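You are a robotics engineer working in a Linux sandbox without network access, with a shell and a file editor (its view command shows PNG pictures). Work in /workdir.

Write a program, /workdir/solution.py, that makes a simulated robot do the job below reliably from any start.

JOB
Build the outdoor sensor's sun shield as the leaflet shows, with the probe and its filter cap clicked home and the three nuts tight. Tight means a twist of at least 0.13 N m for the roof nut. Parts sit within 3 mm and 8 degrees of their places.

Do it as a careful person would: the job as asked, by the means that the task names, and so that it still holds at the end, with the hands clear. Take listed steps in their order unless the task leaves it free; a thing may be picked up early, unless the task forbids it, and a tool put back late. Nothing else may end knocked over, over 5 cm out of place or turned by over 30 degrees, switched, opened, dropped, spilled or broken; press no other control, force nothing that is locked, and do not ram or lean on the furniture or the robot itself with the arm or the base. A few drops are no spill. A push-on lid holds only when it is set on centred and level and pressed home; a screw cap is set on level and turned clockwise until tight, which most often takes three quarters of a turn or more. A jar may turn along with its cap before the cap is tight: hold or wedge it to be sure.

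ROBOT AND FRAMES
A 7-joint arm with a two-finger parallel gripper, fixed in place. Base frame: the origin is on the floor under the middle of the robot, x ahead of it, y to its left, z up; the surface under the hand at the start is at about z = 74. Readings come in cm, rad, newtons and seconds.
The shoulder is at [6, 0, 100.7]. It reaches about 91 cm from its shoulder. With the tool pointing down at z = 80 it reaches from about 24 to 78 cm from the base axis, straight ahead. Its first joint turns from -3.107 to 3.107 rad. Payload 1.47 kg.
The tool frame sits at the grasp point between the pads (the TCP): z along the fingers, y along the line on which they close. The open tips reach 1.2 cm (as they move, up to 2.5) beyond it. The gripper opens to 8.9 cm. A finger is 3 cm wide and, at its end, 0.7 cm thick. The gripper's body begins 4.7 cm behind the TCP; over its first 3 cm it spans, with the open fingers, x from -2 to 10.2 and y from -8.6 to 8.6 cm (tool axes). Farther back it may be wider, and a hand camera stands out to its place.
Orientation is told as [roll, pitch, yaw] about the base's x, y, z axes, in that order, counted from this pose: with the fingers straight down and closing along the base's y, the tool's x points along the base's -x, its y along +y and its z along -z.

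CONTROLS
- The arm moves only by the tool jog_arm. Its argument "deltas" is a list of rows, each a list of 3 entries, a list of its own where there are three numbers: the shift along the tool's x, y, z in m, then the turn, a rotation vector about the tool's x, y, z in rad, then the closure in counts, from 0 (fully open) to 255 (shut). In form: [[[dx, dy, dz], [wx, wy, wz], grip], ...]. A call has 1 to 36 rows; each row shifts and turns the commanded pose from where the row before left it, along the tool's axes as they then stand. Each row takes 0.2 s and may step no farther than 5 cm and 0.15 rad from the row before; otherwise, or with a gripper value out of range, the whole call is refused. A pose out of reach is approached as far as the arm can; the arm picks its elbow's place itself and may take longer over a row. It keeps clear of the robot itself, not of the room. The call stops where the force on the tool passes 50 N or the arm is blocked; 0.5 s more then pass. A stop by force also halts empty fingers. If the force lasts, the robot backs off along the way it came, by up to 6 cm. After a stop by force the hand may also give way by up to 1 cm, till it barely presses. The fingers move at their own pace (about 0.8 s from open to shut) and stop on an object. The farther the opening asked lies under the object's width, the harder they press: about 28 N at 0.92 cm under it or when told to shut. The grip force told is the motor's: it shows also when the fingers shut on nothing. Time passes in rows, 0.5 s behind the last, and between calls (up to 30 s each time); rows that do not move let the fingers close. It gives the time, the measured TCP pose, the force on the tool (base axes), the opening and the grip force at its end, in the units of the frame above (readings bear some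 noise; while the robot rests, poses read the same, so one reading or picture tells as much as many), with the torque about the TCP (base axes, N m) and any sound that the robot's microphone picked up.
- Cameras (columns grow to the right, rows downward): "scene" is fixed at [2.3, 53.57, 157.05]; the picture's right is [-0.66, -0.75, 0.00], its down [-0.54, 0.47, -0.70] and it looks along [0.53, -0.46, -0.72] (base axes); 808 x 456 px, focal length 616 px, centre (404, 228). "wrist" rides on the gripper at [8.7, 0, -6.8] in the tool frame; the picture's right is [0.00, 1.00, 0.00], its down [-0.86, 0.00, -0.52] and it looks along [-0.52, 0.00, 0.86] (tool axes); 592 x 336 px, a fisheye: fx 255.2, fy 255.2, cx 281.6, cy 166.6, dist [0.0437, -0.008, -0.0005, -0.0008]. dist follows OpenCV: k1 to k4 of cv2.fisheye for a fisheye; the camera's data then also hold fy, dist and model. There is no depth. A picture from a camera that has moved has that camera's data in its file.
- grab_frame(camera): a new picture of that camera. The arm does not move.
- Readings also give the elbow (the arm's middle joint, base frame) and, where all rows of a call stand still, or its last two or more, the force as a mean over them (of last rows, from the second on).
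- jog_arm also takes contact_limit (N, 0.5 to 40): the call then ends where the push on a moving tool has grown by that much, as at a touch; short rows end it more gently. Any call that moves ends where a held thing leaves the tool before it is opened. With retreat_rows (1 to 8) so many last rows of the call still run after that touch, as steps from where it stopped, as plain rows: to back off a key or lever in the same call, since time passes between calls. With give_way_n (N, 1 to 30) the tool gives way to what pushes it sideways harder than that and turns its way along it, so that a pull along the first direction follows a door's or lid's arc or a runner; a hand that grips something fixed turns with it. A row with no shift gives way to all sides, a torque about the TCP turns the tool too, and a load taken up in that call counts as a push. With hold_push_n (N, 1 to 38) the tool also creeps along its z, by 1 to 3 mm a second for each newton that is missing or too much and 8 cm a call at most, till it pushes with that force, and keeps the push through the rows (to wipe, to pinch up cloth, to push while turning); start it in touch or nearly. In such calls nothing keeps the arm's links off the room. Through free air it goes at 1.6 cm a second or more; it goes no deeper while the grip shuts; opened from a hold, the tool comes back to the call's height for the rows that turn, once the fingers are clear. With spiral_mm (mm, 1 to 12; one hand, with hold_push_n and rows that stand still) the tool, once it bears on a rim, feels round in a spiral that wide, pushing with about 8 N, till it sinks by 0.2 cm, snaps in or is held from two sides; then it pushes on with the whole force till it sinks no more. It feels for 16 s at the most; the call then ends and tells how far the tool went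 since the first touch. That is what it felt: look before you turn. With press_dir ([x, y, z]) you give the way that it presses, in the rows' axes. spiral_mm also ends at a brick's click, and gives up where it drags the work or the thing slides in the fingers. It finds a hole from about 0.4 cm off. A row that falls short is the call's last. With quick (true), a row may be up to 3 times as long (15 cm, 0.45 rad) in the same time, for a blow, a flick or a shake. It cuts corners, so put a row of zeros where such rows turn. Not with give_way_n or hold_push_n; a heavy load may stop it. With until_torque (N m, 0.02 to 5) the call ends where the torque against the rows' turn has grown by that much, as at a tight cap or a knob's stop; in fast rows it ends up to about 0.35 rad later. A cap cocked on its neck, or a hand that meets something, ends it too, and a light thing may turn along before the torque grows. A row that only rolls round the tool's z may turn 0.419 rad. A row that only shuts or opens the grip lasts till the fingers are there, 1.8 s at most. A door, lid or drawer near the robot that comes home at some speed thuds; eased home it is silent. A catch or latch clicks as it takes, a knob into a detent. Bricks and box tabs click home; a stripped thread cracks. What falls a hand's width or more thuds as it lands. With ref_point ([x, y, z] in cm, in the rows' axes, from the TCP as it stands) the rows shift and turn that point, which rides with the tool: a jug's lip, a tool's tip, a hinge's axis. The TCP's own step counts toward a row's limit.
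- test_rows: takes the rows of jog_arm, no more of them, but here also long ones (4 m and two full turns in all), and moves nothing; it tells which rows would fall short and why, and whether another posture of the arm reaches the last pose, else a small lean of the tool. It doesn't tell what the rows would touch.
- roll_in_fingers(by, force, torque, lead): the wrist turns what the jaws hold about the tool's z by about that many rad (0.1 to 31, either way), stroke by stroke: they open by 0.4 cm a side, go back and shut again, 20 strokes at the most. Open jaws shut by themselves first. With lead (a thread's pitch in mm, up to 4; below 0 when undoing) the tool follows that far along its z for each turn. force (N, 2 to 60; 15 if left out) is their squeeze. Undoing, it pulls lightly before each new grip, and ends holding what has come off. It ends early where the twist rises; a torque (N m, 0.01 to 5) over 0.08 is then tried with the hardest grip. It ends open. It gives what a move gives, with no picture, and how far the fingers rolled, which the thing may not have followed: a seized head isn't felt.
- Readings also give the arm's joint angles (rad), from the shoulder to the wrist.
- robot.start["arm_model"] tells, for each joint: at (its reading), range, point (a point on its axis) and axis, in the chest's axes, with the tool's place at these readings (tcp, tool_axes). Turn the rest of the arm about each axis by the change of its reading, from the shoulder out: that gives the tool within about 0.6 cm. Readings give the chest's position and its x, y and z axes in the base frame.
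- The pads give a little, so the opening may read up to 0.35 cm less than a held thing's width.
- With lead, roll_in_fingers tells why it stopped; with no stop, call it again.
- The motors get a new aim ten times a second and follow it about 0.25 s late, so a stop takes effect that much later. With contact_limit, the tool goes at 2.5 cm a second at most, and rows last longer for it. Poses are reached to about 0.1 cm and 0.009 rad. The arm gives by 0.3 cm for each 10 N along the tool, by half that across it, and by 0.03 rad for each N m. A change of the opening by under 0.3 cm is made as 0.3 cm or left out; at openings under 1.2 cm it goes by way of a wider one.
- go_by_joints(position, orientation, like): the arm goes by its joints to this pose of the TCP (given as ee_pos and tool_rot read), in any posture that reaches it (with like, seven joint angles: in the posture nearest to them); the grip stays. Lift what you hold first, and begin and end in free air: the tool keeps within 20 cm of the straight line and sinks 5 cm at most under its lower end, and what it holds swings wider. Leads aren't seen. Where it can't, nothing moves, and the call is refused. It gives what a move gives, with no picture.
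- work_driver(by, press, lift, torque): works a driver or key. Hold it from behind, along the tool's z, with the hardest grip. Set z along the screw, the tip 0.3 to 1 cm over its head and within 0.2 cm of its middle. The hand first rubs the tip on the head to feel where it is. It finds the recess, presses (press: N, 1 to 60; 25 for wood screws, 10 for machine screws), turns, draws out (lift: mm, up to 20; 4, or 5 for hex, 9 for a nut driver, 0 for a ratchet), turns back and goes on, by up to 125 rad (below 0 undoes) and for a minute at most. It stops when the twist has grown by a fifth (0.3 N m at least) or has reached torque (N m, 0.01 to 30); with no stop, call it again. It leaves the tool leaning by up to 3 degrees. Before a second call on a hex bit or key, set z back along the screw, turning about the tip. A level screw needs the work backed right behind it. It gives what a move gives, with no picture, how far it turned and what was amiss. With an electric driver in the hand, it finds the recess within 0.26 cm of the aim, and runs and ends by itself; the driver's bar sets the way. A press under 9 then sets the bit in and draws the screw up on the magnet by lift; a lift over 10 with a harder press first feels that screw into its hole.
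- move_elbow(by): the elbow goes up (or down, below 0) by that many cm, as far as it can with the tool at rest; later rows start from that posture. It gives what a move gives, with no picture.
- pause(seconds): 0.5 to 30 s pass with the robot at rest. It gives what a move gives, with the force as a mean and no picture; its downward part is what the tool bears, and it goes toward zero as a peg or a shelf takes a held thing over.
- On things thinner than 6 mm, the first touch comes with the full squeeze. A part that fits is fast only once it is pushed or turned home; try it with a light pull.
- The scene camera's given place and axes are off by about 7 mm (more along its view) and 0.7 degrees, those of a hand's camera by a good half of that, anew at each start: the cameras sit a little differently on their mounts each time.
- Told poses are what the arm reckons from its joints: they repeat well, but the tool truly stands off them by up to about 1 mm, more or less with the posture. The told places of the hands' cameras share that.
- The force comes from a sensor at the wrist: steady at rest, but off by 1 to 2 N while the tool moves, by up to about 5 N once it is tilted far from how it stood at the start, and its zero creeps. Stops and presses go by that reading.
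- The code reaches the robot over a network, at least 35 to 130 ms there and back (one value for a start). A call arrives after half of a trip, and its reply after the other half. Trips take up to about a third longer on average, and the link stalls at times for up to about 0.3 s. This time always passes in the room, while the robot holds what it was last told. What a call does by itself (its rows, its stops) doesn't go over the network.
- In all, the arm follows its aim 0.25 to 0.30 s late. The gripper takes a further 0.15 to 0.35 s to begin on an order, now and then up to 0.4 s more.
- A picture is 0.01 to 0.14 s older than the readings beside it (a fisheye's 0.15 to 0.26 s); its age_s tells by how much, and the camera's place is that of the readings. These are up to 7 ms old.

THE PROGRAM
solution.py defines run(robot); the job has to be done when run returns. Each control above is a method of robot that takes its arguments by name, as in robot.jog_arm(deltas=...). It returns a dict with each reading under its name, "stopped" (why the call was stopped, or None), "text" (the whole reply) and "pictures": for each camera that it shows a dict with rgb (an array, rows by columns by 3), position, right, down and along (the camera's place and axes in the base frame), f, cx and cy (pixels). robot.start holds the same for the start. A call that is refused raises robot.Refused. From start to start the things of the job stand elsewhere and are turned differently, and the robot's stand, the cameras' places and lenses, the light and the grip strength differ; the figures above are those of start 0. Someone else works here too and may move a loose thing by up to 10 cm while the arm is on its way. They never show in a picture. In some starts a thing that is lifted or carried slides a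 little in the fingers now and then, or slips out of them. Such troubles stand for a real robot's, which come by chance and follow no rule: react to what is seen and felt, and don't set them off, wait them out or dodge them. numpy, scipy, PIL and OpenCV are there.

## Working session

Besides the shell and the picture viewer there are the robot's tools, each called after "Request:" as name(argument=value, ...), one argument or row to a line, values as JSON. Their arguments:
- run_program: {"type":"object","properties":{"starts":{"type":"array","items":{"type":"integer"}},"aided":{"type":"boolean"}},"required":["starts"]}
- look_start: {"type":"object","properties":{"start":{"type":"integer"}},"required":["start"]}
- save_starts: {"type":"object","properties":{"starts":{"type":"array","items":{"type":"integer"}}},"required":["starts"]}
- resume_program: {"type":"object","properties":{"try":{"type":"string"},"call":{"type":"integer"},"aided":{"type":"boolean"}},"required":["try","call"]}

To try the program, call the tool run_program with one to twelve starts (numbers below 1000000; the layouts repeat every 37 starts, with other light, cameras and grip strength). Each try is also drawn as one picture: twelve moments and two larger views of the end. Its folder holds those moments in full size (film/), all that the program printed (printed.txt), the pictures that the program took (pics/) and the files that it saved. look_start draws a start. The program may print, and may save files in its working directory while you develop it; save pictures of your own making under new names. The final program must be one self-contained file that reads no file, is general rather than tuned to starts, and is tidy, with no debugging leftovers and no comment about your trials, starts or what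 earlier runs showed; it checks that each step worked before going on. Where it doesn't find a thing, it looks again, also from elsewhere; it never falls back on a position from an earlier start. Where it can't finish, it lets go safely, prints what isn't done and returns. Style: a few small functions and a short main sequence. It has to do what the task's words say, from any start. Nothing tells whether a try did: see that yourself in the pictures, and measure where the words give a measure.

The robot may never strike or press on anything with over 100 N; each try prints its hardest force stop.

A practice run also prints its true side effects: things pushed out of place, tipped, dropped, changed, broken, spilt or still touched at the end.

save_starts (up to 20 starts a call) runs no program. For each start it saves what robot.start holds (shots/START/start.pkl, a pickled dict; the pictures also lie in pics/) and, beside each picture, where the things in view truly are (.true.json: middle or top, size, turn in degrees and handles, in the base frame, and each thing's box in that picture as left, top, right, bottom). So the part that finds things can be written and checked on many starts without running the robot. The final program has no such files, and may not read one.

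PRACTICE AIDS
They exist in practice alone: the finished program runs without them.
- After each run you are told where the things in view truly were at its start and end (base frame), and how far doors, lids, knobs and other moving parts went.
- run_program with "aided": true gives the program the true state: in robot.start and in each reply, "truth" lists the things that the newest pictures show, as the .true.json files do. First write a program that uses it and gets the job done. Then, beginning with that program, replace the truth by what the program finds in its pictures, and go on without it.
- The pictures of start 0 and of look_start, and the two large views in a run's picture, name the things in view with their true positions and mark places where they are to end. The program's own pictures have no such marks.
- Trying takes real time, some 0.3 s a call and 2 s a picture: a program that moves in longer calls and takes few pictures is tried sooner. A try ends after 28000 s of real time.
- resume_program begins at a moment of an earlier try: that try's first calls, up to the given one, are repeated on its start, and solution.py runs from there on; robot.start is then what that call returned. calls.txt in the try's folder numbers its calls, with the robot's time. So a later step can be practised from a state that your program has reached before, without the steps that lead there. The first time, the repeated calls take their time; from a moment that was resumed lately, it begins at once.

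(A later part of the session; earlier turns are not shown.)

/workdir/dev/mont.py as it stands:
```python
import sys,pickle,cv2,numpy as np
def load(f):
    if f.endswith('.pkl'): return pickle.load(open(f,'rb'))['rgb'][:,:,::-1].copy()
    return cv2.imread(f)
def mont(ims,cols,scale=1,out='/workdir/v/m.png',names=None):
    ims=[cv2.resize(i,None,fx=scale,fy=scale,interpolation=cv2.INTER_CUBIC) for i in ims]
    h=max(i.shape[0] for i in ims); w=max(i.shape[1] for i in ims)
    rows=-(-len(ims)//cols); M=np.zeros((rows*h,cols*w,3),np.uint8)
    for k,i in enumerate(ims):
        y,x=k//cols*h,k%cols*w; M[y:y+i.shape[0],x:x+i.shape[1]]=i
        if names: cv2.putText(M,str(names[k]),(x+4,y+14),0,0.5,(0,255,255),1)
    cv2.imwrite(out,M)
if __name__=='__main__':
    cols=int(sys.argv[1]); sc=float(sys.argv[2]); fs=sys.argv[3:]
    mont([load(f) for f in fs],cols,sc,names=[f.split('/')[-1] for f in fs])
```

View /workdir/v/m.png

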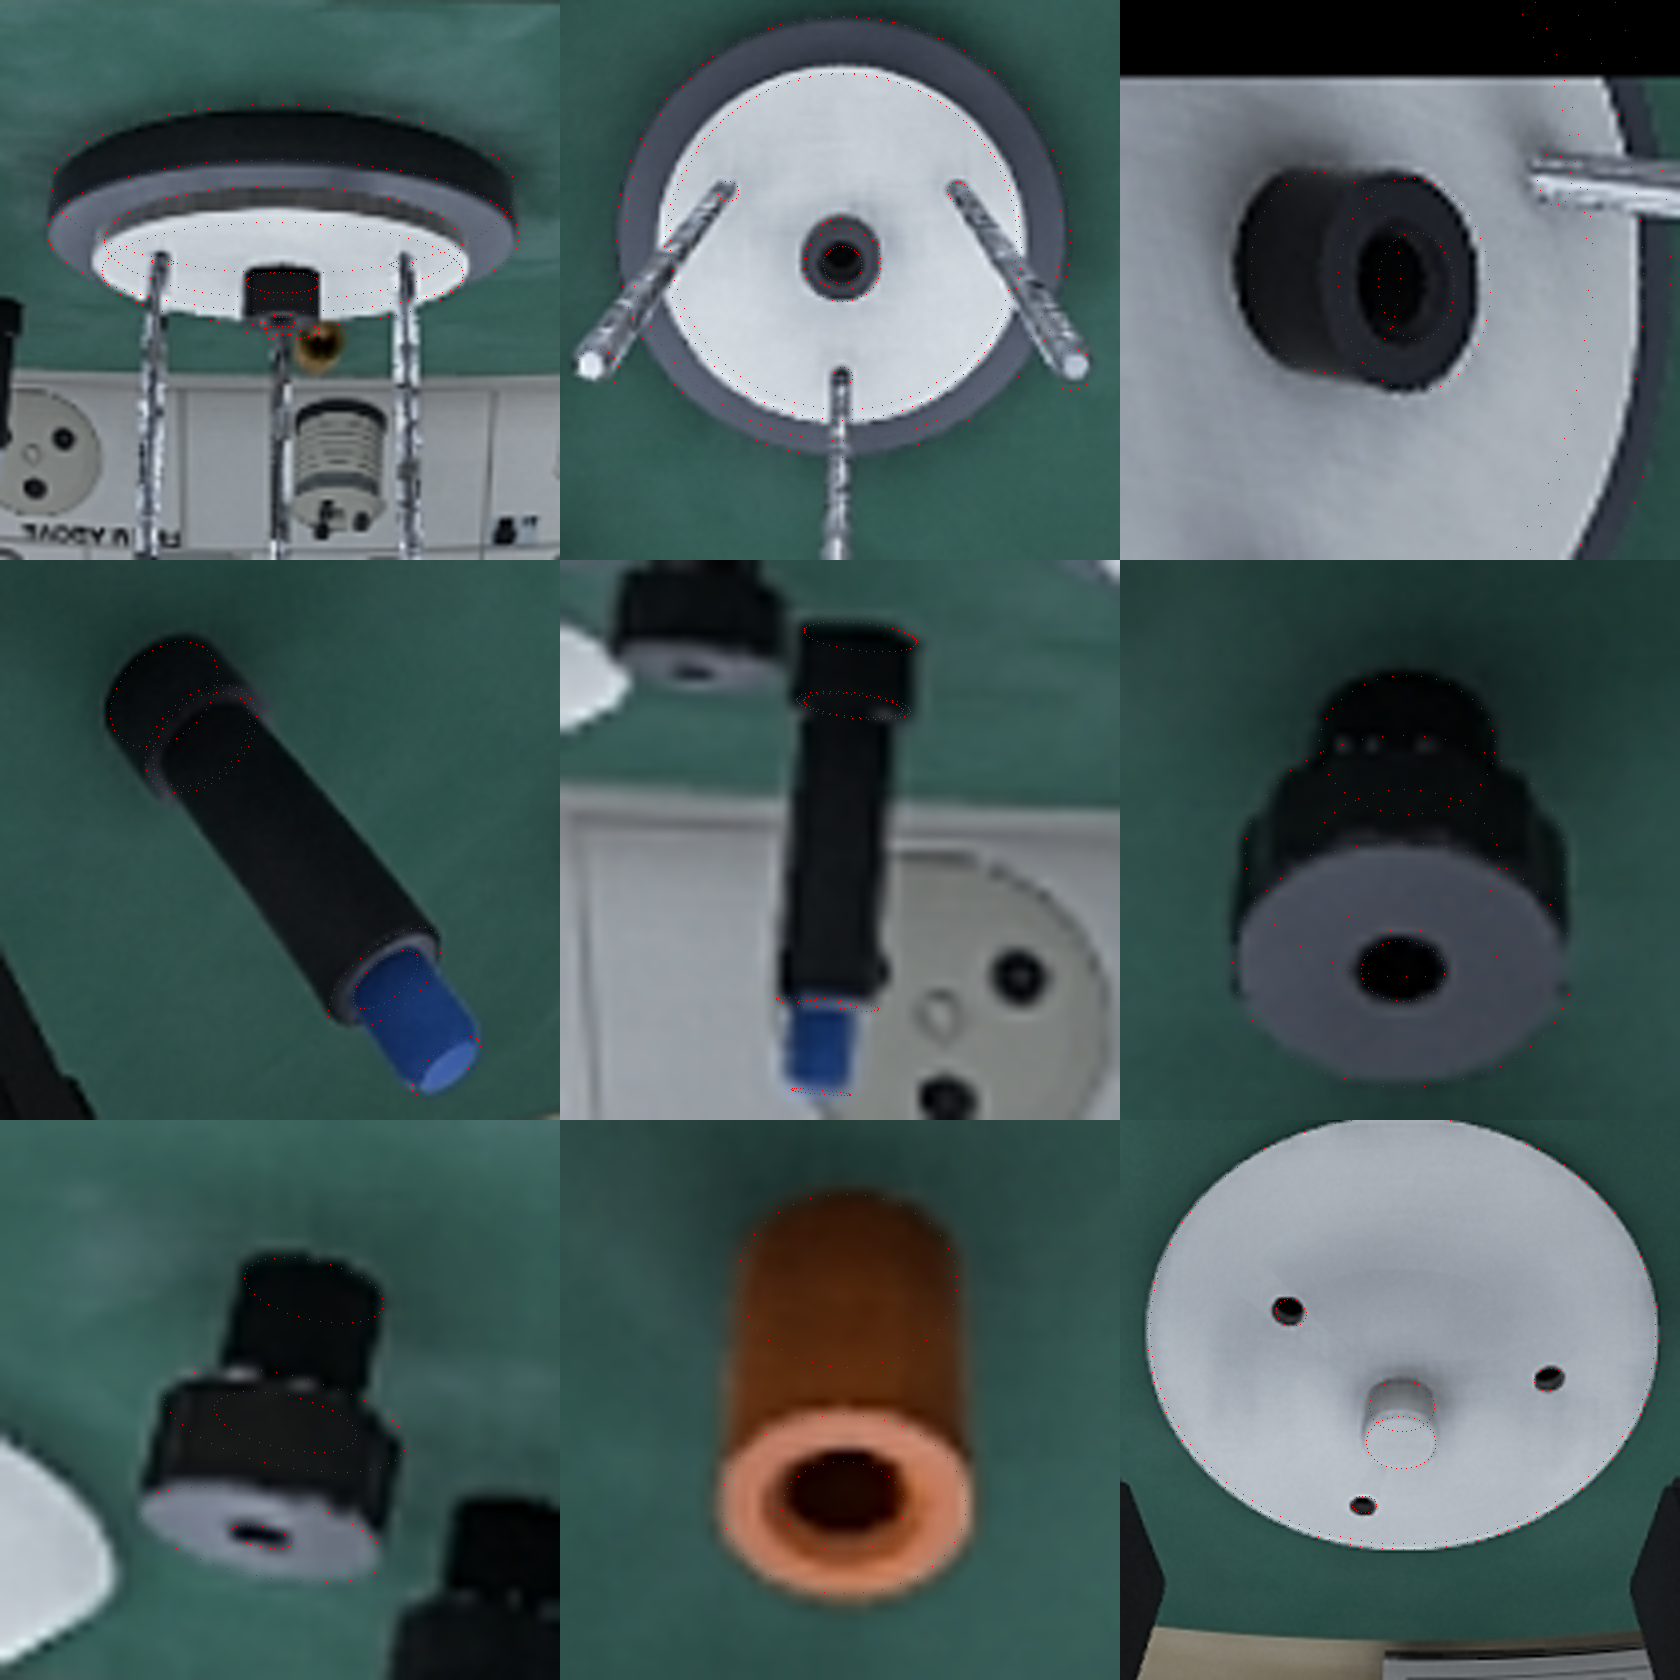

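```bash
cd /workdir
cat > dev/base.py <<'E'
import numpy as np, cv2, pickle, os, time
from scipy.spatial.transform import Rotation as Rot
DOWN=np.diag([-1.,1,-1]); UP=np.array([0,0,1.])
def rpy2R(r): return Rot.from_euler('xyz',r).as_matrix()@DOWN
def R2rpy(R): return Rot.from_matrix(R@DOWN).as_euler('xyz')
def ori(yaw=0,pitch=0,roll=0): return rpy2R(np.radians([roll,pitch,yaw]))
def tip(w): return 1.2+np.sqrt(30.25-(w/2-.9)**2)-4.204
def cnt(w): return int(np.clip(round(255*(1-w/8.89)),0,255))
LOG=open('log.txt','w')
def log(*a): print(*a,file=LOG,flush=True)
class Arm:
    def __init__(s,robot,grip=0):
        s.r=robot; s.grip=grip; s.n=0; s.take(robot.start); s.ap,s.aR=s.p,s.R
    def take(s,o):
        s.o=o; s.p=np.array(o['ee_pos']); s.R=rpy2R(o['tool_rot']); return o
    def rows(s,ways,step=4.5,turn=0.14):
        out=[]; p0,R0=s.ap,s.aR
        for p,R in ways:
            w=Rot.from_matrix(R0.T@R).as_rotvec(); d=np.array(p)-p0
            n=max(1,int(np.ceil(max(np.linalg.norm(d)/step,np.linalg.norm(w)/turn))))
            for i in range(n):
                Ri=R0@Rot.from_rotvec(w*i/n).as_matrix()
                out.append([(Ri.T@d/n/100).tolist(),(w/n).tolist(),int(s.grip)])
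            p0,R0=np.array(p,float),R
        return out
    def jog(s,rows,tag='',**k):
        for i in range(0,len(rows),36):
            o=s.take(s.r.jog_arm(deltas=rows[i:i+36],**k)); s.n+=1
            for d,w,_ in rows[i:i+36]:
                s.ap=s.ap+s.aR@np.array(d)*100; s.aR=s.aR@Rot.from_rotvec(w).as_matrix()
            off=s.ap-s.p
            if o['stopped'] or np.linalg.norm(off)>.25 or Rot.from_matrix(s.aR.T@s.R).magnitude()>.02: s.ap,s.aR=s.p,s.R
            s.show(tag,off)
            if o['stopped']: break
        return o
    def move(s,p,R=None,step=4.5,**k):
        return s.jog(s.rows([(p,s.aR if R is None else R)],step),**k)
    def via(s,*ways,step=4.5,**k): return s.jog(s.rows(ways,step),**k)
    def by(s,d,**k): return s.move(s.ap+d,**k)
    def still(s,n=1,**k): return s.jog([[[0,0,0],[0,0,0],int(s.grip)]]*n,**k)
    def width(s,w,**k):
        s.grip=cnt(w); return s.still(**k)
    def snap(s,name,cam='wrist'):
        o=s.r.grab_frame(camera=cam); pic=o['pictures'][cam]; s.n+=1
        d=dict(pic); d['p']=s.p; d['R']=s.R; d['width']=s.o['width']; d['truth']=o.get('truth'); d['J']=s.o['joint angles']
        pickle.dump(d,open(name+'.pkl','wb')); return d
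    def show(s,tag='',off=None):
        o=s.o; std={'stopped','text','time','ee_pos','tool_rot','ft_force','moment','width','grip_force','joint angles','elbow',"joints allow a turn about the tool's z of",'chest position','chest axes','truth','pictures'}
        log('#%d'%s.n,tag,'t',o['time'],o['ee_pos'],'' if off is None else 'off%s'%np.round(off,2).tolist(),'F',o['ft_force'],'M',o['moment'],'w',o['width'],o['grip_force'],o['stopped'] or '',{k:v for k,v in o.items() if k not in std} or '')
    def joints(s,p,R,like=None):
        k={} if like is None else dict(like=list(like))
        s.take(s.r.go_by_joints(position=[float(v) for v in p],orientation=[float(v) for v in R2rpy(R)],**k)); s.n+=1; s.ap,s.aR=np.array(p,float),R; s.show('joints')
    def call(s,name,**k):
        s.take(getattr(s.r,name)(**k)); s.n+=1; s.ap,s.aR=s.p,s.R; s.show(name)
    def truth(s,*names):
        for t in s.o.get('truth') or []:
            if any(n in t['name'] for n in names): log('   T',t['name'],t['centre'],t['yaw'],t['tilt'])
E
cat > solution.py <<'E'
import sys; sys.path.insert(0,'/workdir/dev')
from base import *
F=np.array([57,-10,75.])
def probe(a,R,pt):
    # pt: point of the tool that is put on the probe axis, 1 cm under the body top
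    P=F+[10,-10,4.2]; g=lambda q:q-R@pt
    a.grip=cnt(3.5); a.via((g(P+[0,0,17]),R),(g(P+[0,0,4]),R)); a.snap('p_before'); a.move(g(P),step=2,contact_limit=5,tag='down')
    a.width(0,tag='grip'); a.snap('p_grip'); a.by([0,0,2],step=.5,tag='lift'); a.by([0,0,16]); a.move(g(F+[0,0,22]),tag='over'); a.snap('p_over')
    a.move(g(F+[0,0,7.6]),contact_limit=4,tag='down'); a.snap('p_near'); a.snap('p_near_s','scene')
    a.move(g(F+[0,0,5.8]),contact_limit=4,step=.2,tag='in'); a.snap('p_in')
    a.still(2,hold_push_n=10,press_dir=(R.T@-UP).tolist(),spiral_mm=3,tag='spiral')
    for f in (15,20,25,30,38):
        a.still(6,hold_push_n=f,press_dir=(R.T@-UP).tolist(),tag='push%d'%f); a.truth('probe')
    a.snap('p_pushed'); a.by([0,0,.3]); a.by([0,0,.3]); a.by([0,0,.3]); a.by([0,0,.3]); a.by([0,0,.3]); a.width(2.3); a.by([0,0,14]); a.snap('p_end')
def rings(a):
    for k,(c,yaw) in enumerate([((54,10),-76),((54,23.7),-122),((67.5,10),-49)]):
        yaw=(yaw+90)%120+120; R=ori(yaw); pt=np.array([-.8,0,tip(4.8)])
        P=np.r_[c,76.72]; a.grip=cnt(6.5)
        a.via((np.r_[a.p[:2],99],a.aR),(P+[0,0,22]-R@pt,R),(P+[0,0,2]-R@pt,R)); a.move(P-R@pt,contact_limit=5); a.width(0,tag='grip'); a.snap('r%d_grip'%k)
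        R2=ori(120); top=F+[0,0,15.8+1.72]-R2@pt
        a.via((P+[0,0,19]-R@pt,R),(top+[0,0,2],R2),(top+[0,0,.6],R2)); a.snap('r%d_over'%k)
        a.move(top-[0,0,2],contact_limit=3,step=.3,tag='in')
        if a.o['stopped']:
            a.snap('r%d_touch'%k); a.still(2,hold_push_n=8,spiral_mm=3,tag='spiral')
        a.move(np.r_[a.p[:2],84],contact_limit=5,tag='deep'); a.snap('r%d_deep'%k); a.snap('r%d_deep_s'%k,'scene')
        a.width(5.6,tag='release'); a.move(np.r_[a.p[:2],99]); a.snap('r%d_end'%k); a.still(); a.truth('ring','foot')
def run(robot):
    a=Arm(robot); x=round(robot.start['ee_pos'][0])
    a.joints([50,-10,100],ori(180),[0,0,0,1.6,0,1.4,0])
    if x==39: probe(a,ori(240),np.array([-.8,0,tip(1.4)-.3]))
    elif x==38: probe(a,ori(180,45),np.array([0,0,tip(1.4)-.9]))
    else: rings(a)
E
```

```text
(no output)
```

Request:
run_program(
  starts=[10,2,4],
  aided=true,
)

```text
start 10: the program ran to its end; ended at 50 s after 30 calls; force stops 0; side effects: shield foot is still touched; picture: runs/008_start10/film.png
truly, at the start (base frame, cm): shield foot middle [57.0, -10.0, 82.9], turned -90.0 degrees; louvre ring middle [54.0, 10.0, 76.2], turned -76.0 degrees; louvre ring middle [54.0, 23.7, 76.2], turned -122.0 degrees; louvre ring middle [67.5, 10.0, 76.2], turned -49.0 degrees; louvre ring middle [54.0, -30.0, 76.2], turned -99.0 degrees; louvre ring middle [54.0, -43.7, 76.2], turned -63.0 degrees; louvre ring middle [67.5, 23.7, 76.2], turned -138.0 degrees; shut louvre middle [67.5, -43.7, 76.2], turned -70.0 degrees; roof sleeve middle [50.5, 0.0, 75.9], turned -90.0 degrees; roof sleeve middle [55.5, 0.0, 75.9], turned -90.0 degrees; roof sleeve middle [60.5, 0.0, 75.9], turned -90.0 degrees; shield roof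 middle [67.5, -30.0, 76.2], turned -107.0 degrees; sensor probe middle [67.0, -20.0, 78.3], turned -90.0 degrees; filter cap middle [65.0, -15.4, 75.8], turned -93.0 degrees; roof nut middle [46.1, -18.2, 75.1], turned -2.0 degrees; roof nut middle [55.5, -20.0, 76.1], turned -90.0 degrees
truly, at the end (base frame, cm): shield foot middle [57.1, -9.7, 95.8], turned -89.0 degrees; louvre ring middle [54.0, 10.0, 76.2], turned -76.0 degrees; louvre ring middle [54.0, 23.7, 76.2], turned -122.0 degrees; louvre ring middle [67.5, 10.0, 76.2], turned -49.0 degrees; louvre ring middle [54.0, -30.0, 76.2], turned -99.0 degrees; louvre ring middle [54.0, -43.7, 76.2], turned -63.0 degrees; louvre ring middle [67.5, 23.7, 76.2], turned -138.0 degrees; shut louvre middle [67.5, -43.7, 76.2], turned -70.0 degrees; roof sleeve middle [50.5, 0.0, 75.9], turned -90.0 degrees; roof sleeve middle [55.5, 0.0, 75.9], turned -90.0 degrees; roof sleeve middle [60.5, 0.0, 75.9], turned -90.0 degrees; shield roof middle [67.5, -30.0, 76.2], turned -107.0 degrees; sensor probe middle [60.3, -4.3, 75.7], turned -19.0 degrees; filter cap middle [64.6, -15.4, 75.8], turned 178.0 degrees; roof nut middle [46.1, -18.2, 75.1], turned -2.0 degrees; roof nut middle [55.5, -20.0, 76.1], turned -90.0 degrees

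start 2: the program ran to its end; ended at 63 s after 30 calls; force stops 0; side effects: none; picture: runs/008_start2/film.png
truly, at the start (base frame, cm): shield foot middle [57.0, -10.0, 82.9], turned -90.0 degrees; louvre ring middle [54.0, 10.0, 76.2], turned -76.0 degrees; louvre ring middle [54.0, 23.7, 76.2], turned -122.0 degrees; louvre ring middle [67.5, 10.0, 76.2], turned -49.0 degrees; louvre ring middle [54.0, -30.0, 76.2], turned -99.0 degrees; louvre ring middle [54.0, -43.7, 76.2], turned -63.0 degrees; louvre ring middle [67.5, 23.7, 76.2], turned -138.0 degrees; shut louvre middle [67.5, -43.7, 76.2], turned -70.0 degrees; roof sleeve middle [50.5, 0.0, 75.9], turned -90.0 degrees; roof sleeve middle [55.5, 0.0, 75.9], turned -90.0 degrees; roof sleeve middle [60.5, 0.0, 75.9], turned -90.0 degrees; shield roof middle [67.5, -30.0, 76.2], turned -107.0 degrees; sensor probe middle [67.0, -20.0, 78.3], turned -90.0 degrees; filter cap middle [70.6, -14.6, 75.8], turned 2.0 degrees; roof nut middle [46.2, -20.4, 75.1], turned 177.0 degrees; roof nut middle [55.5, -20.0, 76.1], turned -90.0 degrees
truly, at the end (base frame, cm): shield foot middle [56.9, -10.1, 82.9], turned -89.0 degrees; louvre ring middle [54.0, 10.0, 76.2], turned -76.0 degrees; louvre ring middle [54.0, 23.7, 76.2], turned -122.0 degrees; louvre ring middle [67.5, 10.0, 76.2], turned -49.0 degrees; louvre ring middle [54.0, -30.0, 76.2], turned -99.0 degrees; louvre ring middle [54.0, -43.7, 76.2], turned -63.0 degrees; louvre ring middle [67.5, 23.7, 76.2], turned -138.0 degrees; shut louvre middle [67.5, -43.7, 76.2], turned -70.0 degrees; roof sleeve middle [50.5, 0.0, 75.9], turned -90.0 degrees; roof sleeve middle [55.5, 0.0, 75.9], turned -90.0 degrees; roof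 sleeve middle [60.5, 0.0, 75.9], turned -90.0 degrees; shield roof middle [67.5, -30.0, 76.2], turned -107.0 degrees; sensor probe middle [56.9, -10.2, 80.1], turned -88.0 degrees; filter cap middle [70.6, -14.2, 75.8], turned 94.0 degrees; roof nut middle [46.2, -20.4, 75.1], turned 177.0 degrees; roof nut middle [55.5, -20.0, 76.1], turned -90.0 degrees

start 4: the program ran to its end; ended at 87 s after 49 calls; force stops 4, the hardest at 50 N; side effects: none; picture: runs/008_start4/film.png
truly, at the start (base frame, cm): shield foot middle [57.0, -10.0, 82.9], turned -90.0 degrees; louvre ring middle [54.0, 10.0, 76.2], turned -76.0 degrees; louvre ring middle [54.0, 23.7, 76.2], turned -122.0 degrees; louvre ring middle [67.5, 10.0, 76.2], turned -49.0 degrees; louvre ring middle [54.0, -30.0, 76.2], turned -99.0 degrees; louvre ring middle [54.0, -43.7, 76.2], turned -63.0 degrees; louvre ring middle [67.5, 23.7, 76.2], turned -138.0 degrees; shut louvre middle [67.5, -43.7, 76.2], turned -70.0 degrees; roof sleeve middle [50.5, 0.0, 75.9], turned -90.0 degrees; roof sleeve middle [48.2, -15.5, 75.9], turned 67.0 degrees; roof sleeve middle [60.5, 0.0, 75.9], turned -90.0 degrees; shield roof middle [67.5, -30.0, 76.2], turned -107.0 degrees; sensor probe middle [67.0, -20.0, 78.3], turned -90.0 degrees; filter cap middle [71.6, -10.6, 75.8], turned 71.0 degrees; roof nut middle [46.2, -5.6, 75.1], turned -102.0 degrees; roof nut middle [55.5, -20.0, 76.1], turned -90.0 degrees
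truly, at the end (base frame, cm): shield foot middle [57.1, -10.1, 82.9], turned -90.0 degrees; louvre ring middle [57.0, -10.1, 78.0], turned -90.0 degrees; louvre ring middle [57.1, -10.1, 79.6], turned 151.0 degrees; louvre ring middle [57.1, -10.1, 81.2], turned -91.0 degrees; louvre ring middle [54.0, -30.0, 76.2], turned -99.0 degrees; louvre ring middle [54.0, -43.7, 76.2], turned -63.0 degrees; louvre ring middle [67.5, 23.7, 76.2], turned -138.0 degrees; shut louvre middle [67.5, -43.7, 76.2], turned -70.0 degrees; roof sleeve middle [50.5, 0.0, 75.9], turned -90.0 degrees; roof sleeve middle [48.2, -15.5, 75.9], turned 67.0 degrees; roof sleeve middle [60.5, 0.0, 75.9], turned -90.0 degrees; shield roof middle [67.5, -30.0, 76.2], turned -107.0 degrees; sensor probe middle [67.0, -20.0, 78.3], turned -90.0 degrees; filter cap middle [71.6, -10.6, 75.8], turned 71.0 degrees; roof nut middle [46.2, -5.6, 75.1], turned -102.0 degrees; roof nut middle [55.5, -20.0, 76.1], turned -90.0 degrees
```

```bash
cd /workdir/runs/; for d in 008*; do echo $d; cut -c1-330 $d/log.txt; done
```

```text
008_start10
#1 joints t 3.9 [50.0, -10.04, 100.01]  F [-0.1, -0.1, -0.1] M [0.0, -0.01, 0.0] w 8.88 0.1  
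#2  t 6.8 [67.39, -19.31, 85.36] off[0.01, 0.0, 0.03] F [0.0, -0.1, -0.1] M [0.01, 0.0, 0.0] w 3.48 0.1  
#4 down t 9.2 [67.43, -19.36, 81.4] off[-0.03, 0.05, -0.01] F [-0.1, 0.2, 0.4] M [-0.04, -0.02, 0.01] w 3.48 0.1  
#5 grip t 10.7 [67.43, -19.36, 81.41] off[-0.03, 0.05, -0.02] F [-0.1, -0.1, 0.3] M [-0.01, -0.03, 0.01] w 1.4 28.0  {'mean force': [-0.04, 0.03, 0.2]}
#7 lift t 12.2 [67.36, -19.34, 83.44] off[0.04, 0.03, -0.05] F [0.0, -0.1, -0.2] M [0.01, 0.0, -0.01] w 1.4 28.1  
#8  t 13.8 [67.39, -19.32, 99.48] off[0.01, 0.01, -0.09] F [0.0, 0.2, 0.7] M [-0.04, 0.01, 0.0] w 1.4 28.1  
#9 over t 15.2 [57.36, -9.3, 99.12] off[0.04, -0.01, 0.07] F [-0.2, -0.3, -0.3] M [0.04, -0.04, 0.01] w 1.4 27.8  
#11 down t 20.6 [57.39, -9.3, 88.61] off[0.01, -0.01, -3.82] F [-0.5, -0.1, 0.4] M [-0.01, -0.05, 0.0] w 1.4 27.6 stopped in row 4: the force on the tool changed by as much as was asked; the commanded pose now lies on the row's line, as far along as the tool got {'stopped in row 4': "the force on the tool changed by as much as w
#14 in t 22.1 [57.4, -9.29, 88.61] off[-0.0, -0.02, -5.62] F [-0.7, -0.1, 0.7] M [0.0, -0.05, -0.01] w 1.4 27.8 stopped in row 3: the force on the tool changed by as much as was asked; the commanded pose now lies on the row's line, as far along as the tool got {'stopped in row 3': "the force on the tool changed by as much as was
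#16 spiral t 28.5 [57.14, -9.54, 86.15] off[0.26, 0.25, 2.46] F [-1.1, -1.1, 1.6] M [0.07, -0.11, -0.02] w 1.4 28.3 stopped in row 2: it sank and bears again, or is held from two sides; the commanded pose is now the measured one {'mean force': [-1.57, -0.45, 5.97], 'the tool went since the first touch': [-0.29, -0.24, -2.48], 's
#17 push15 t 30.3 [57.18, -9.52, 86.14] off[-0.04, -0.02, 0.01] F [-6.8, 1.1, 13.6] M [0.1, -0.05, 0.06] w 1.4 27.8  {'mean force': [-7.38, 0.45, 13.15]}
   T sensor probe [56.8, -10.1, 83.0] -90.0 2
#18 push20 t 32.2 [57.21, -9.56, 86.14] off[-0.07, 0.02, 0.01] F [-11.6, 1.0, 20.4] M [0.26, -0.06, 0.04] w 1.4 27.6  {'mean force': [-11.17, 0.89, 19.33]}
   T sensor probe [56.9, -10.1, 83.0] -90.0 2
#19 push25 t 34.0 [57.24, -9.56, 86.14] off[-0.1, 0.02, 0.01] F [-13.1, 1.3, 24.7] M [0.32, -0.22, 0.24] w 1.4 28.1  {'mean force': [-13.49, 1.17, 23.97]}
   T sensor probe [56.9, -10.1, 83.0] -90.0 2
#20 push30 t 35.9 [57.27, -9.54, 86.16] off[-0.13, 0.0, -0.01] F [-15.6, 1.9, 30.1] M [0.54, -0.16, 0.28] w 1.4 27.8  {'mean force': [-15.46, 1.51, 29.02]}
   T sensor probe [57.0, -10.1, 83.0] -90.0 2
#21 push38 t 37.7 [57.34, -9.56, 86.17] off[-0.07, 0.02, -0.01] F [-19.8, 1.0, 36.4] M [0.71, -0.12, 0.26] w 1.4 28.1  {'mean force': [-20.18, 2.14, 36.67]}
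   T sensor probe [57.0, -10.1, 83.0] -89.0 2
#23  t 38.7 [57.32, -9.55, 86.15] off[-0.05, 0.01, 0.31] F [-15.9, 1.5, 31.4] M [0.62, -0.16, 0.18] w 1.4 27.9  
#24  t 39.5 [57.31, -9.55, 86.14] off[0.01, 0.0, 0.31] F [-13.0, 0.9, 25.5] M [0.53, -0.13, 0.26] w 1.4 27.7  
#25  t 40.4 [57.29, -9.55, 86.14] off[0.02, 0.0, 0.3] F [-11.2, 0.5, 21.1] M [0.44, -0.15, 0.26] w 1.4 27.9  
#26  t 41.2 [57.29, -9.56, 86.14] off[0.0, 0.01, 0.3] F [-7.8, -0.3, 15.8] M [0.37, -0.08, 0.25] w 1.4 28.5  
#27  t 42.1 [57.27, -9.57, 86.14] off[0.02, 0.01, 0.3] F [-4.9, -0.7, 10.4] M [0.26, -0.06, 0.23] w 1.4 27.9  
#28  t 48.1 [57.33, -9.59, 86.15] off[-0.06, 0.02, -0.01] F [2.4, -0.9, 0.3] M [0.14, 0.14, -0.01] w 1.73 0.0  {'mean force': [1.75, -0.82, 0.06]}
#29  t 49.6 [57.23, -9.33, 99.04] off[0.04, -0.24, 1.1] F [-0.2, -0.2, -11.4] M [0.07, -0.03, 0.0] w 1.73 0.0  
008_start2
#1 joints t 3.9 [50.0, -10.03, 100.01]  F [0.2, 0.0, 0.0] M [0.0, 0.02, -0.01] w 8.89 0.1  
#2  t 7.1 [65.86, -20.07, 84.46] off[0.01, 0.07, -0.13] F [0.2, 0.1, -0.1] M [0.0, -0.01, 0.0] w 3.53 0.0  
#4 down t 10.2 [65.88, -20.05, 80.33] off[-0.01, 0.05, -0.0] F [0.1, 0.4, 0.0] M [-0.04, 0.0, -0.05] w 3.53 0.1  
#5 grip t 11.6 [65.88, -20.05, 80.35] off[-0.01, 0.05, -0.02] F [0.4, 0.2, 0.2] M [0.0, 0.04, -0.01] w 1.4 27.6  {'mean force': [0.2, 0.5, 0.15]}
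#7 lift t 13.3 [65.88, -20.05, 82.34] off[-0.01, 0.05, -0.01] F [-0.3, 0.2, 0.1] M [-0.03, -0.04, -0.03] w 1.4 27.7  
#8  t 14.8 [65.82, -20.0, 98.28] off[0.05, -0.0, 0.05] F [0.2, 0.4, 0.0] M [-0.05, 0.01, -0.03] w 1.4 28.2  
#9 over t 16.4 [55.81, -10.05, 98.09] off[0.06, 0.05, 0.04] F [0.4, 0.2, -0.1] M [-0.03, 0.02, -0.02] w 1.4 27.2  
#11 down t 22.8 [55.92, -10.01, 83.73] off[-0.05, 0.01, -0.0] F [0.4, 0.5, -0.1] M [-0.05, 0.03, -0.04] w 1.4 28.1  
#14 in t 24.6 [55.9, -10.02, 83.08] off[-0.03, 0.02, -1.15] F [0.4, 0.3, 0.4] M [-0.03, 0.06, -0.03] w 1.4 28.3 stopped in row 5: the force on the tool changed by as much as was asked; the commanded pose now lies on the row's line, as far along as the tool got {'stopped in row 5': "the force on the tool changed by as much as was
#16 spiral t 41.9 [55.85, -10.04, 82.58] off[0.05, 0.02, 0.5] F [4.6, 3.2, 7.2] M [0.07, -0.25, -0.05] w 1.4 27.7  {'mean force': [0.17, 1.52, 7.72], 'the tool went since the first touch': [-0.04, -0.03, -0.3]}
#17 push15 t 43.6 [55.83, -10.06, 82.54] off[0.02, 0.02, 0.04] F [1.7, 4.8, 14.7] M [0.14, -0.2, -0.01] w 1.4 28.3  {'mean force': [1.99, 4.56, 13.83]}
   T sensor probe [57.0, -10.1, 80.6] -89.0 1
#18 push20 t 45.5 [55.82, -10.06, 82.5] off[0.03, 0.02, 0.08] F [-0.8, 5.3, 20.0] M [0.18, -0.18, 0.0] w 1.4 28.1  {'mean force': [-0.23, 5.07, 18.92]}
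   T sensor probe [57.0, -10.1, 80.5] -89.0 1
#19 push25 t 47.3 [55.82, -10.05, 82.04] off[0.03, 0.01, 0.54] F [-3.5, 6.2, 25.9] M [0.12, -0.12, -0.01] w 1.4 28.0  {'mean force': [-2.0, 5.78, 22.1], 'heard': 'snap'}
   T sensor probe [57.0, -10.1, 80.1] -89.0 1
#20 push30 t 49.1 [55.82, -10.05, 82.04] off[0.0, 0.0, 0.0] F [-5.2, 6.4, 29.4] M [0.1, -0.13, 0.02] w 1.4 27.8  {'mean force': [-5.23, 6.47, 29.23]}
   T sensor probe [57.0, -10.1, 80.1] -89.0 0
#21 push38 t 50.9 [55.83, -10.05, 81.99] off[-0.01, 0.0, 0.05] F [-9.0, 7.0, 37.8] M [0.13, -0.2, 0.03] w 1.4 27.7  {'mean force': [-8.67, 7.02, 36.85]}
   T sensor probe [57.0, -10.1, 80.1] -89.0 0
#23  t 51.7 [55.85, -10.06, 82.0] off[-0.03, 0.01, 0.34] F [-5.8, 6.5, 31.0] M [0.11, -0.23, 0.0] w 1.4 27.8  
#24  t 52.6 [55.86, -10.06, 82.0] off[-0.01, 0.0, 0.3] F [-3.9, 5.7, 26.0] M [0.14, -0.28, 0.04] w 1.4 27.7  
#25  t 53.4 [55.87, -10.07, 82.01] off[-0.01, 0.01, 0.29] F [-1.5, 5.3, 20.4] M [0.11, -0.29, 0.02] w 1.4 28.1  
#26  t 54.2 [55.88, -10.06, 82.01] off[-0.01, -0.01, 0.3] F [1.2, 5.0, 14.5] M [0.08, -0.3, 0.0] w 1.4 28.6  
#27  t 55.0 [55.89, -10.06, 82.02] off[-0.01, 0.0, 0.29] F [3.7, 3.5, 8.7] M [0.05, -0.35, -0.03] w 1.4 28.0  
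#28  t 61.0 [55.84, -10.04, 82.02] off[0.05, -0.02, 0.0] F [-1.9, 1.2, -0.6] M [0.17, 0.01, 0.15] w 1.8 0.1  {'mean force': [-0.9, 1.44, -0.48]}
#29  t 62.4 [55.65, -10.28, 95.22] off[0.24, 0.22, 0.8] F [0.1, 0.2, -0.4] M [-0.02, -0.02, -0.01] w 2.38 0.2  
008_start4
#1 joints t 3.7 [49.99, -10.01, 100.01]  F [-0.1, 0.0, 0.1] M [0.01, -0.03, 0.01] w 8.88 0.0  
#2  t 6.7 [54.56, 9.4, 81.01] off[-0.0, 0.02, -0.0] F [0.0, 0.2, -0.1] M [-0.02, -0.01, 0.0] w 6.48 0.1  
#3  t 8.1 [54.55, 9.46, 78.97] off[0.01, -0.04, 0.04] F [-0.1, 0.1, 0.1] M [-0.03, -0.02, 0.01] w 6.48 0.0  
#4 grip t 10.0 [54.54, 9.45, 78.98] off[0.02, -0.03, 0.03] F [-0.1, 0.1, 0.1] M [-0.04, -0.02, 0.01] w 4.88 27.8  {'mean force': [-0.24, 0.18, 0.3]}
#6  t 13.0 [57.43, -10.73, 95.41] off[-0.03, 0.04, -0.0] F [0.1, 0.3, -0.2] M [-0.04, 0.0, 0.0] w 4.88 27.5  
#8 in t 15.7 [57.4, -10.66, 93.12] off[-0.0, -0.03, -0.31] F [-0.1, 0.1, 0.8] M [0.0, 0.02, 0.0] w 4.88 27.4 stopped in row 9: the force on the tool changed by as much as was asked; the commanded pose now lies on the row's line, as far along as the tool got {'stopped in row 9': "the force on the tool changed by as much as was as
#10 spiral t 22.7 [57.44, -10.79, 93.14] off[-0.04, 0.13, -0.02] F [-0.5, 0.5, 1.0] M [-0.03, -0.01, -0.01] w 4.88 27.1 stopped in row 2: the force on the tool passed its limit at 50 N (the readings are from after the stop); the commanded pose is now the measured one {'mean force': [-2.27, 0.61, 7.7], 'the tool went since the fi
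#11 deep t 23.8 [57.46, -10.82, 93.14] off[-0.02, 0.03, -9.14] F [-0.6, 0.4, 1.1] M [-0.07, -0.02, -0.01] w 4.88 27.3 stopped in row 1: the force on the tool changed by as much as was asked; the commanded pose now lies on the row's line, as far along as the tool got {'stops so far': '1, the hardest at 50 N', 'stopped in row 1': 
#14 release t 25.1 [57.46, -10.82, 93.13] off[0.0, 0.0, 0.01] F [-0.3, 0.1, -0.4] M [-0.04, -0.05, 0.0] w 5.6 0.2  {'mean force': [-0.21, 0.09, 0.1], 'heard': 'thud', 'stops so far': '1, the hardest at 50 N'}
#15  t 26.1 [57.42, -10.72, 98.91] off[0.04, -0.1, 0.09] F [-0.2, 0.2, -0.5] M [-0.03, -0.05, 0.0] w 5.6 0.1  {'stops so far': '1, the hardest at 50 N'}
#17  t 27.0 [57.44, -10.72, 98.95] off[0.02, -0.1, 0.05] F [-0.3, 0.2, -0.2] M [-0.03, -0.06, 0.0] w 5.6 0.1  {'mean force': [-0.27, 0.15, -0.25], 'stops so far': '1, the hardest at 50 N'}
   T shield foot [57.0, -10.0, 82.9] -90.0 0
   T louvre ring [57.0, -10.1, 78.0] -90.0 0
   T louvre ring [54.0, 23.7, 76.2] -122.0 0
   T louvre ring [67.5, 10.0, 76.2] -49.0 0
   T louvre ring [54.0, -30.0, 76.2] -99.0 0
   T louvre ring [54.0, -43.7, 76.2] -63.0 0
   T louvre ring [67.5, 23.7, 76.2] -138.0 0
#18  t 31.2 [54.58, 24.13, 80.89] off[0.13, -0.05, 0.12] F [-0.1, 0.3, 0.0] M [-0.06, -0.01, 0.0] w 6.48 0.2  {'stops so far': '1, the hardest at 50 N'}
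#19  t 32.5 [54.54, 24.06, 78.91] off[0.17, 0.02, 0.1] F [-0.4, 0.1, 0.1] M [-0.02, -0.06, 0.0] w 6.48 0.0  {'stops so far': '1, the hardest at 50 N'}
#20 grip t 34.5 [54.56, 24.08, 78.92] off[0.15, -0.0, 0.09] F [-0.3, 0.2, -0.1] M [-0.01, -0.06, 0.0] w 4.88 27.3  {'mean force': [-0.27, 0.15, 0.09], 'stops so far': '1, the hardest at 50 N'}
#22  t 38.5 [57.38, -10.63, 95.36] off[0.02, -0.06, 0.05] F [-0.3, 0.2, -0.4] M [-0.04, -0.05, 0.02] w 4.88 27.5  {'stops so far': '1, the hardest at 50 N'}
#24 in t 41.0 [57.46, -10.63, 93.16] off[-0.06, -0.06, -0.35] F [-0.3, -0.2, 0.0] M [0.0, 0.02, -0.01] w 4.88 28.2 stopped in row 9: the force on the tool passed its limit at 50 N (the readings are from after the stop); the commanded pose is now the measured one {'stops so far': '2, the hardest at 50 N', 'stopped in row 9': 'the
#26 spiral t 47.5 [57.41, -10.9, 93.12] off[0.05, 0.27, 0.04] F [-0.7, 0.0, 1.2] M [0.0, -0.08, 0.01] w 4.88 27.6 stopped in row 2: the force on the tool passed its limit at 50 N (the readings are from after the stop); the commanded pose is now the measured one {'mean force': [-3.14, 0.66, 8.06], 'the tool went since the first t
#27 deep t 48.6 [57.46, -10.83, 93.12] off[-0.05, -0.07, -9.12] F [-0.3, 0.0, 0.4] M [-0.05, 0.04, 0.0] w 4.88 28.1 stopped in row 1: the force on the tool passed its limit at 50 N (the readings are from after the stop); the commanded pose is now the measured one {'stops so far': '4, the hardest at 50 N', 'stopped in row 1': 'th
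#30 release t 50.0 [57.46, -10.83, 93.12] off[0.0, 0.0, 0.0] F [0.1, 0.2, -0.1] M [-0.03, 0.02, 0.0] w 5.6 0.0  {'mean force': [-0.04, 0.03, -0.2], 'heard': 'thud', 'stops so far': '4, the hardest at 50 N'}
#31  t 51.0 [57.47, -10.84, 98.94] off[-0.01, 0.01, 0.06] F [-0.1, 0.2, -0.8] M [-0.04, -0.02, 0.0] w 5.6 0.0  {'stops so far': '4, the hardest at 50 N'}
#33  t 51.8 [57.47, -10.86, 98.99] off[-0.01, 0.03, 0.01] F [-0.2, 0.1, -0.1] M [-0.02, -0.04, 0.01] w 5.6 0.1  {'mean force': [-0.16, 0.19, -0.19], 'stops so far': '4, the hardest at 50 N'}
   T shield foot [57.0, -10.1, 82.9] -90.0 0
   T louvre ring [57.0, -10.2, 78.0] -90.0 0
   T louvre ring [57.0, -10.2, 79.6] 151.0 0
   T louvre ring [67.5, 10.0, 76.2] -49.0 0
   T louvre ring [54.0, -30.0, 76.2] -99.0 0
   T louvre ring [54.0, -43.7, 76.2] -63.0 0
   T louvre ring [67.5, 23.7, 76.2] -138.0 0
#34  t 55.4 [68.32, 9.76, 80.99] off[-0.06, -0.02, 0.02] F [-0.1, 0.3, -0.3] M [-0.06, -0.01, 0.0] w 6.48 0.1  {'stops so far': '4, the hardest at 50 N'}
#35  t 56.8 [68.34, 9.75, 78.98] off[-0.08, -0.01, 0.03] F [0.3, 0.1, -0.1] M [-0.01, 0.02, 0.01] w 6.48 0.1  {'stops so far': '4, the hardest at 50 N'}
#36 grip t 58.5 [68.3, 9.75, 79.0] off[-0.04, -0.01, 0.01] F [0.0, 0.4, -0.2] M [-0.05, 0.0, 0.01] w 4.88 28.0  {'mean force': [0.03, 0.14, -0.21], 'stops so far': '4, the hardest at 50 N'}
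#38  t 61.7 [57.43, -10.66, 95.35] off[-0.03, -0.03, 0.06] F [-0.3, 0.0, -0.7] M [0.0, -0.04, 0.01] w 4.88 27.4  {'stops so far': '4, the hardest at 50 N'}
#40 in t 63.5 [57.49, -10.74, 94.53] off[-0.09, 0.05, -1.72] F [-0.4, -1.3, 0.5] M [-0.04, 0.04, 0.04] w 4.88 27.8 stopped in row 6: the force on the tool changed by as much as was asked; the commanded pose now lies on the row's line, as far along as the tool got {'stops so far': '4, the hardest at 50 N', 'stopped in row 6': "th
#42 spiral t 81.8 [57.53, -10.68, 93.13] off[-0.04, -0.06, 1.4] F [-6.6, -4.5, 10.4] M [-0.23, 0.02, -0.02] w 4.88 27.7  {'mean force': [-1.56, -2.38, 6.94], 'the tool went since the first touch': [0.07, 0.1, 0.02], 'stops so far': '4, the hardest at 50 N'}
#43 deep t 82.8 [57.49, -10.72, 93.11] off[0.04, 0.04, -9.11] F [-2.3, -1.1, 0.5] M [-0.09, 0.0, -0.01] w 4.88 27.8 stopped in row 1: the force on the tool changed by as much as was asked; the commanded pose now lies on the row's line, as far along as the tool got {'stops so far': '4, the hardest at 50 N', 'stopped in row 1': "t
#46 release t 84.7 [57.57, -10.65, 93.11] off[-0.08, -0.07, 0.0] F [-0.4, 0.3, -0.2] M [-0.05, -0.05, 0.0] w 5.6 0.0  {'mean force': [-0.99, -0.13, -0.16], 'stops so far': '4, the hardest at 50 N'}
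#47  t 85.7 [57.61, -10.61, 98.95] off[-0.04, -0.04, 0.05] F [0.1, 0.6, -0.9] M [-0.09, 0.02, -0.01] w 5.6 0.1  {'stops so far': '4, the hardest at 50 N'}
#49  t 86.6 [57.63, -10.61, 98.96] off[-0.06, -0.04, 0.04] F [-0.1, 0.3, -0.6] M [-0.04, -0.01, 0.0] w 5.6 0.1  {'mean force': [-0.09, 0.27, -0.45], 'stops so far': '4, the hardest at 50 N'}
   T shield foot [57.1, -10.1, 82.9] -90.0 0
   T louvre ring [57.0, -10.1, 78.0] -90.0 0
   T louvre ring [57.1, -10.1, 79.6] 151.0 0
   T louvre ring [57.1, -10.1, 81.2] -91.0 0
   T louvre ring [54.0, -30.0, 76.2] -99.0 0
   T louvre ring [54.0, -43.7, 76.2] -63.0 0
   T louvre ring [67.5, 23.7, 76.2] -138.0 0
```

```bash
cd /workdir
cd runs; python3 /workdir/dev/mont.py 3 1.05 008_start2/p_{before,grip,over,near,pushed,end}.pkl 008_start4/r0_{grip,over,end}.pkl 008_start4/r2_{over,deep,end}.pkl
```

```text
(no output)
```

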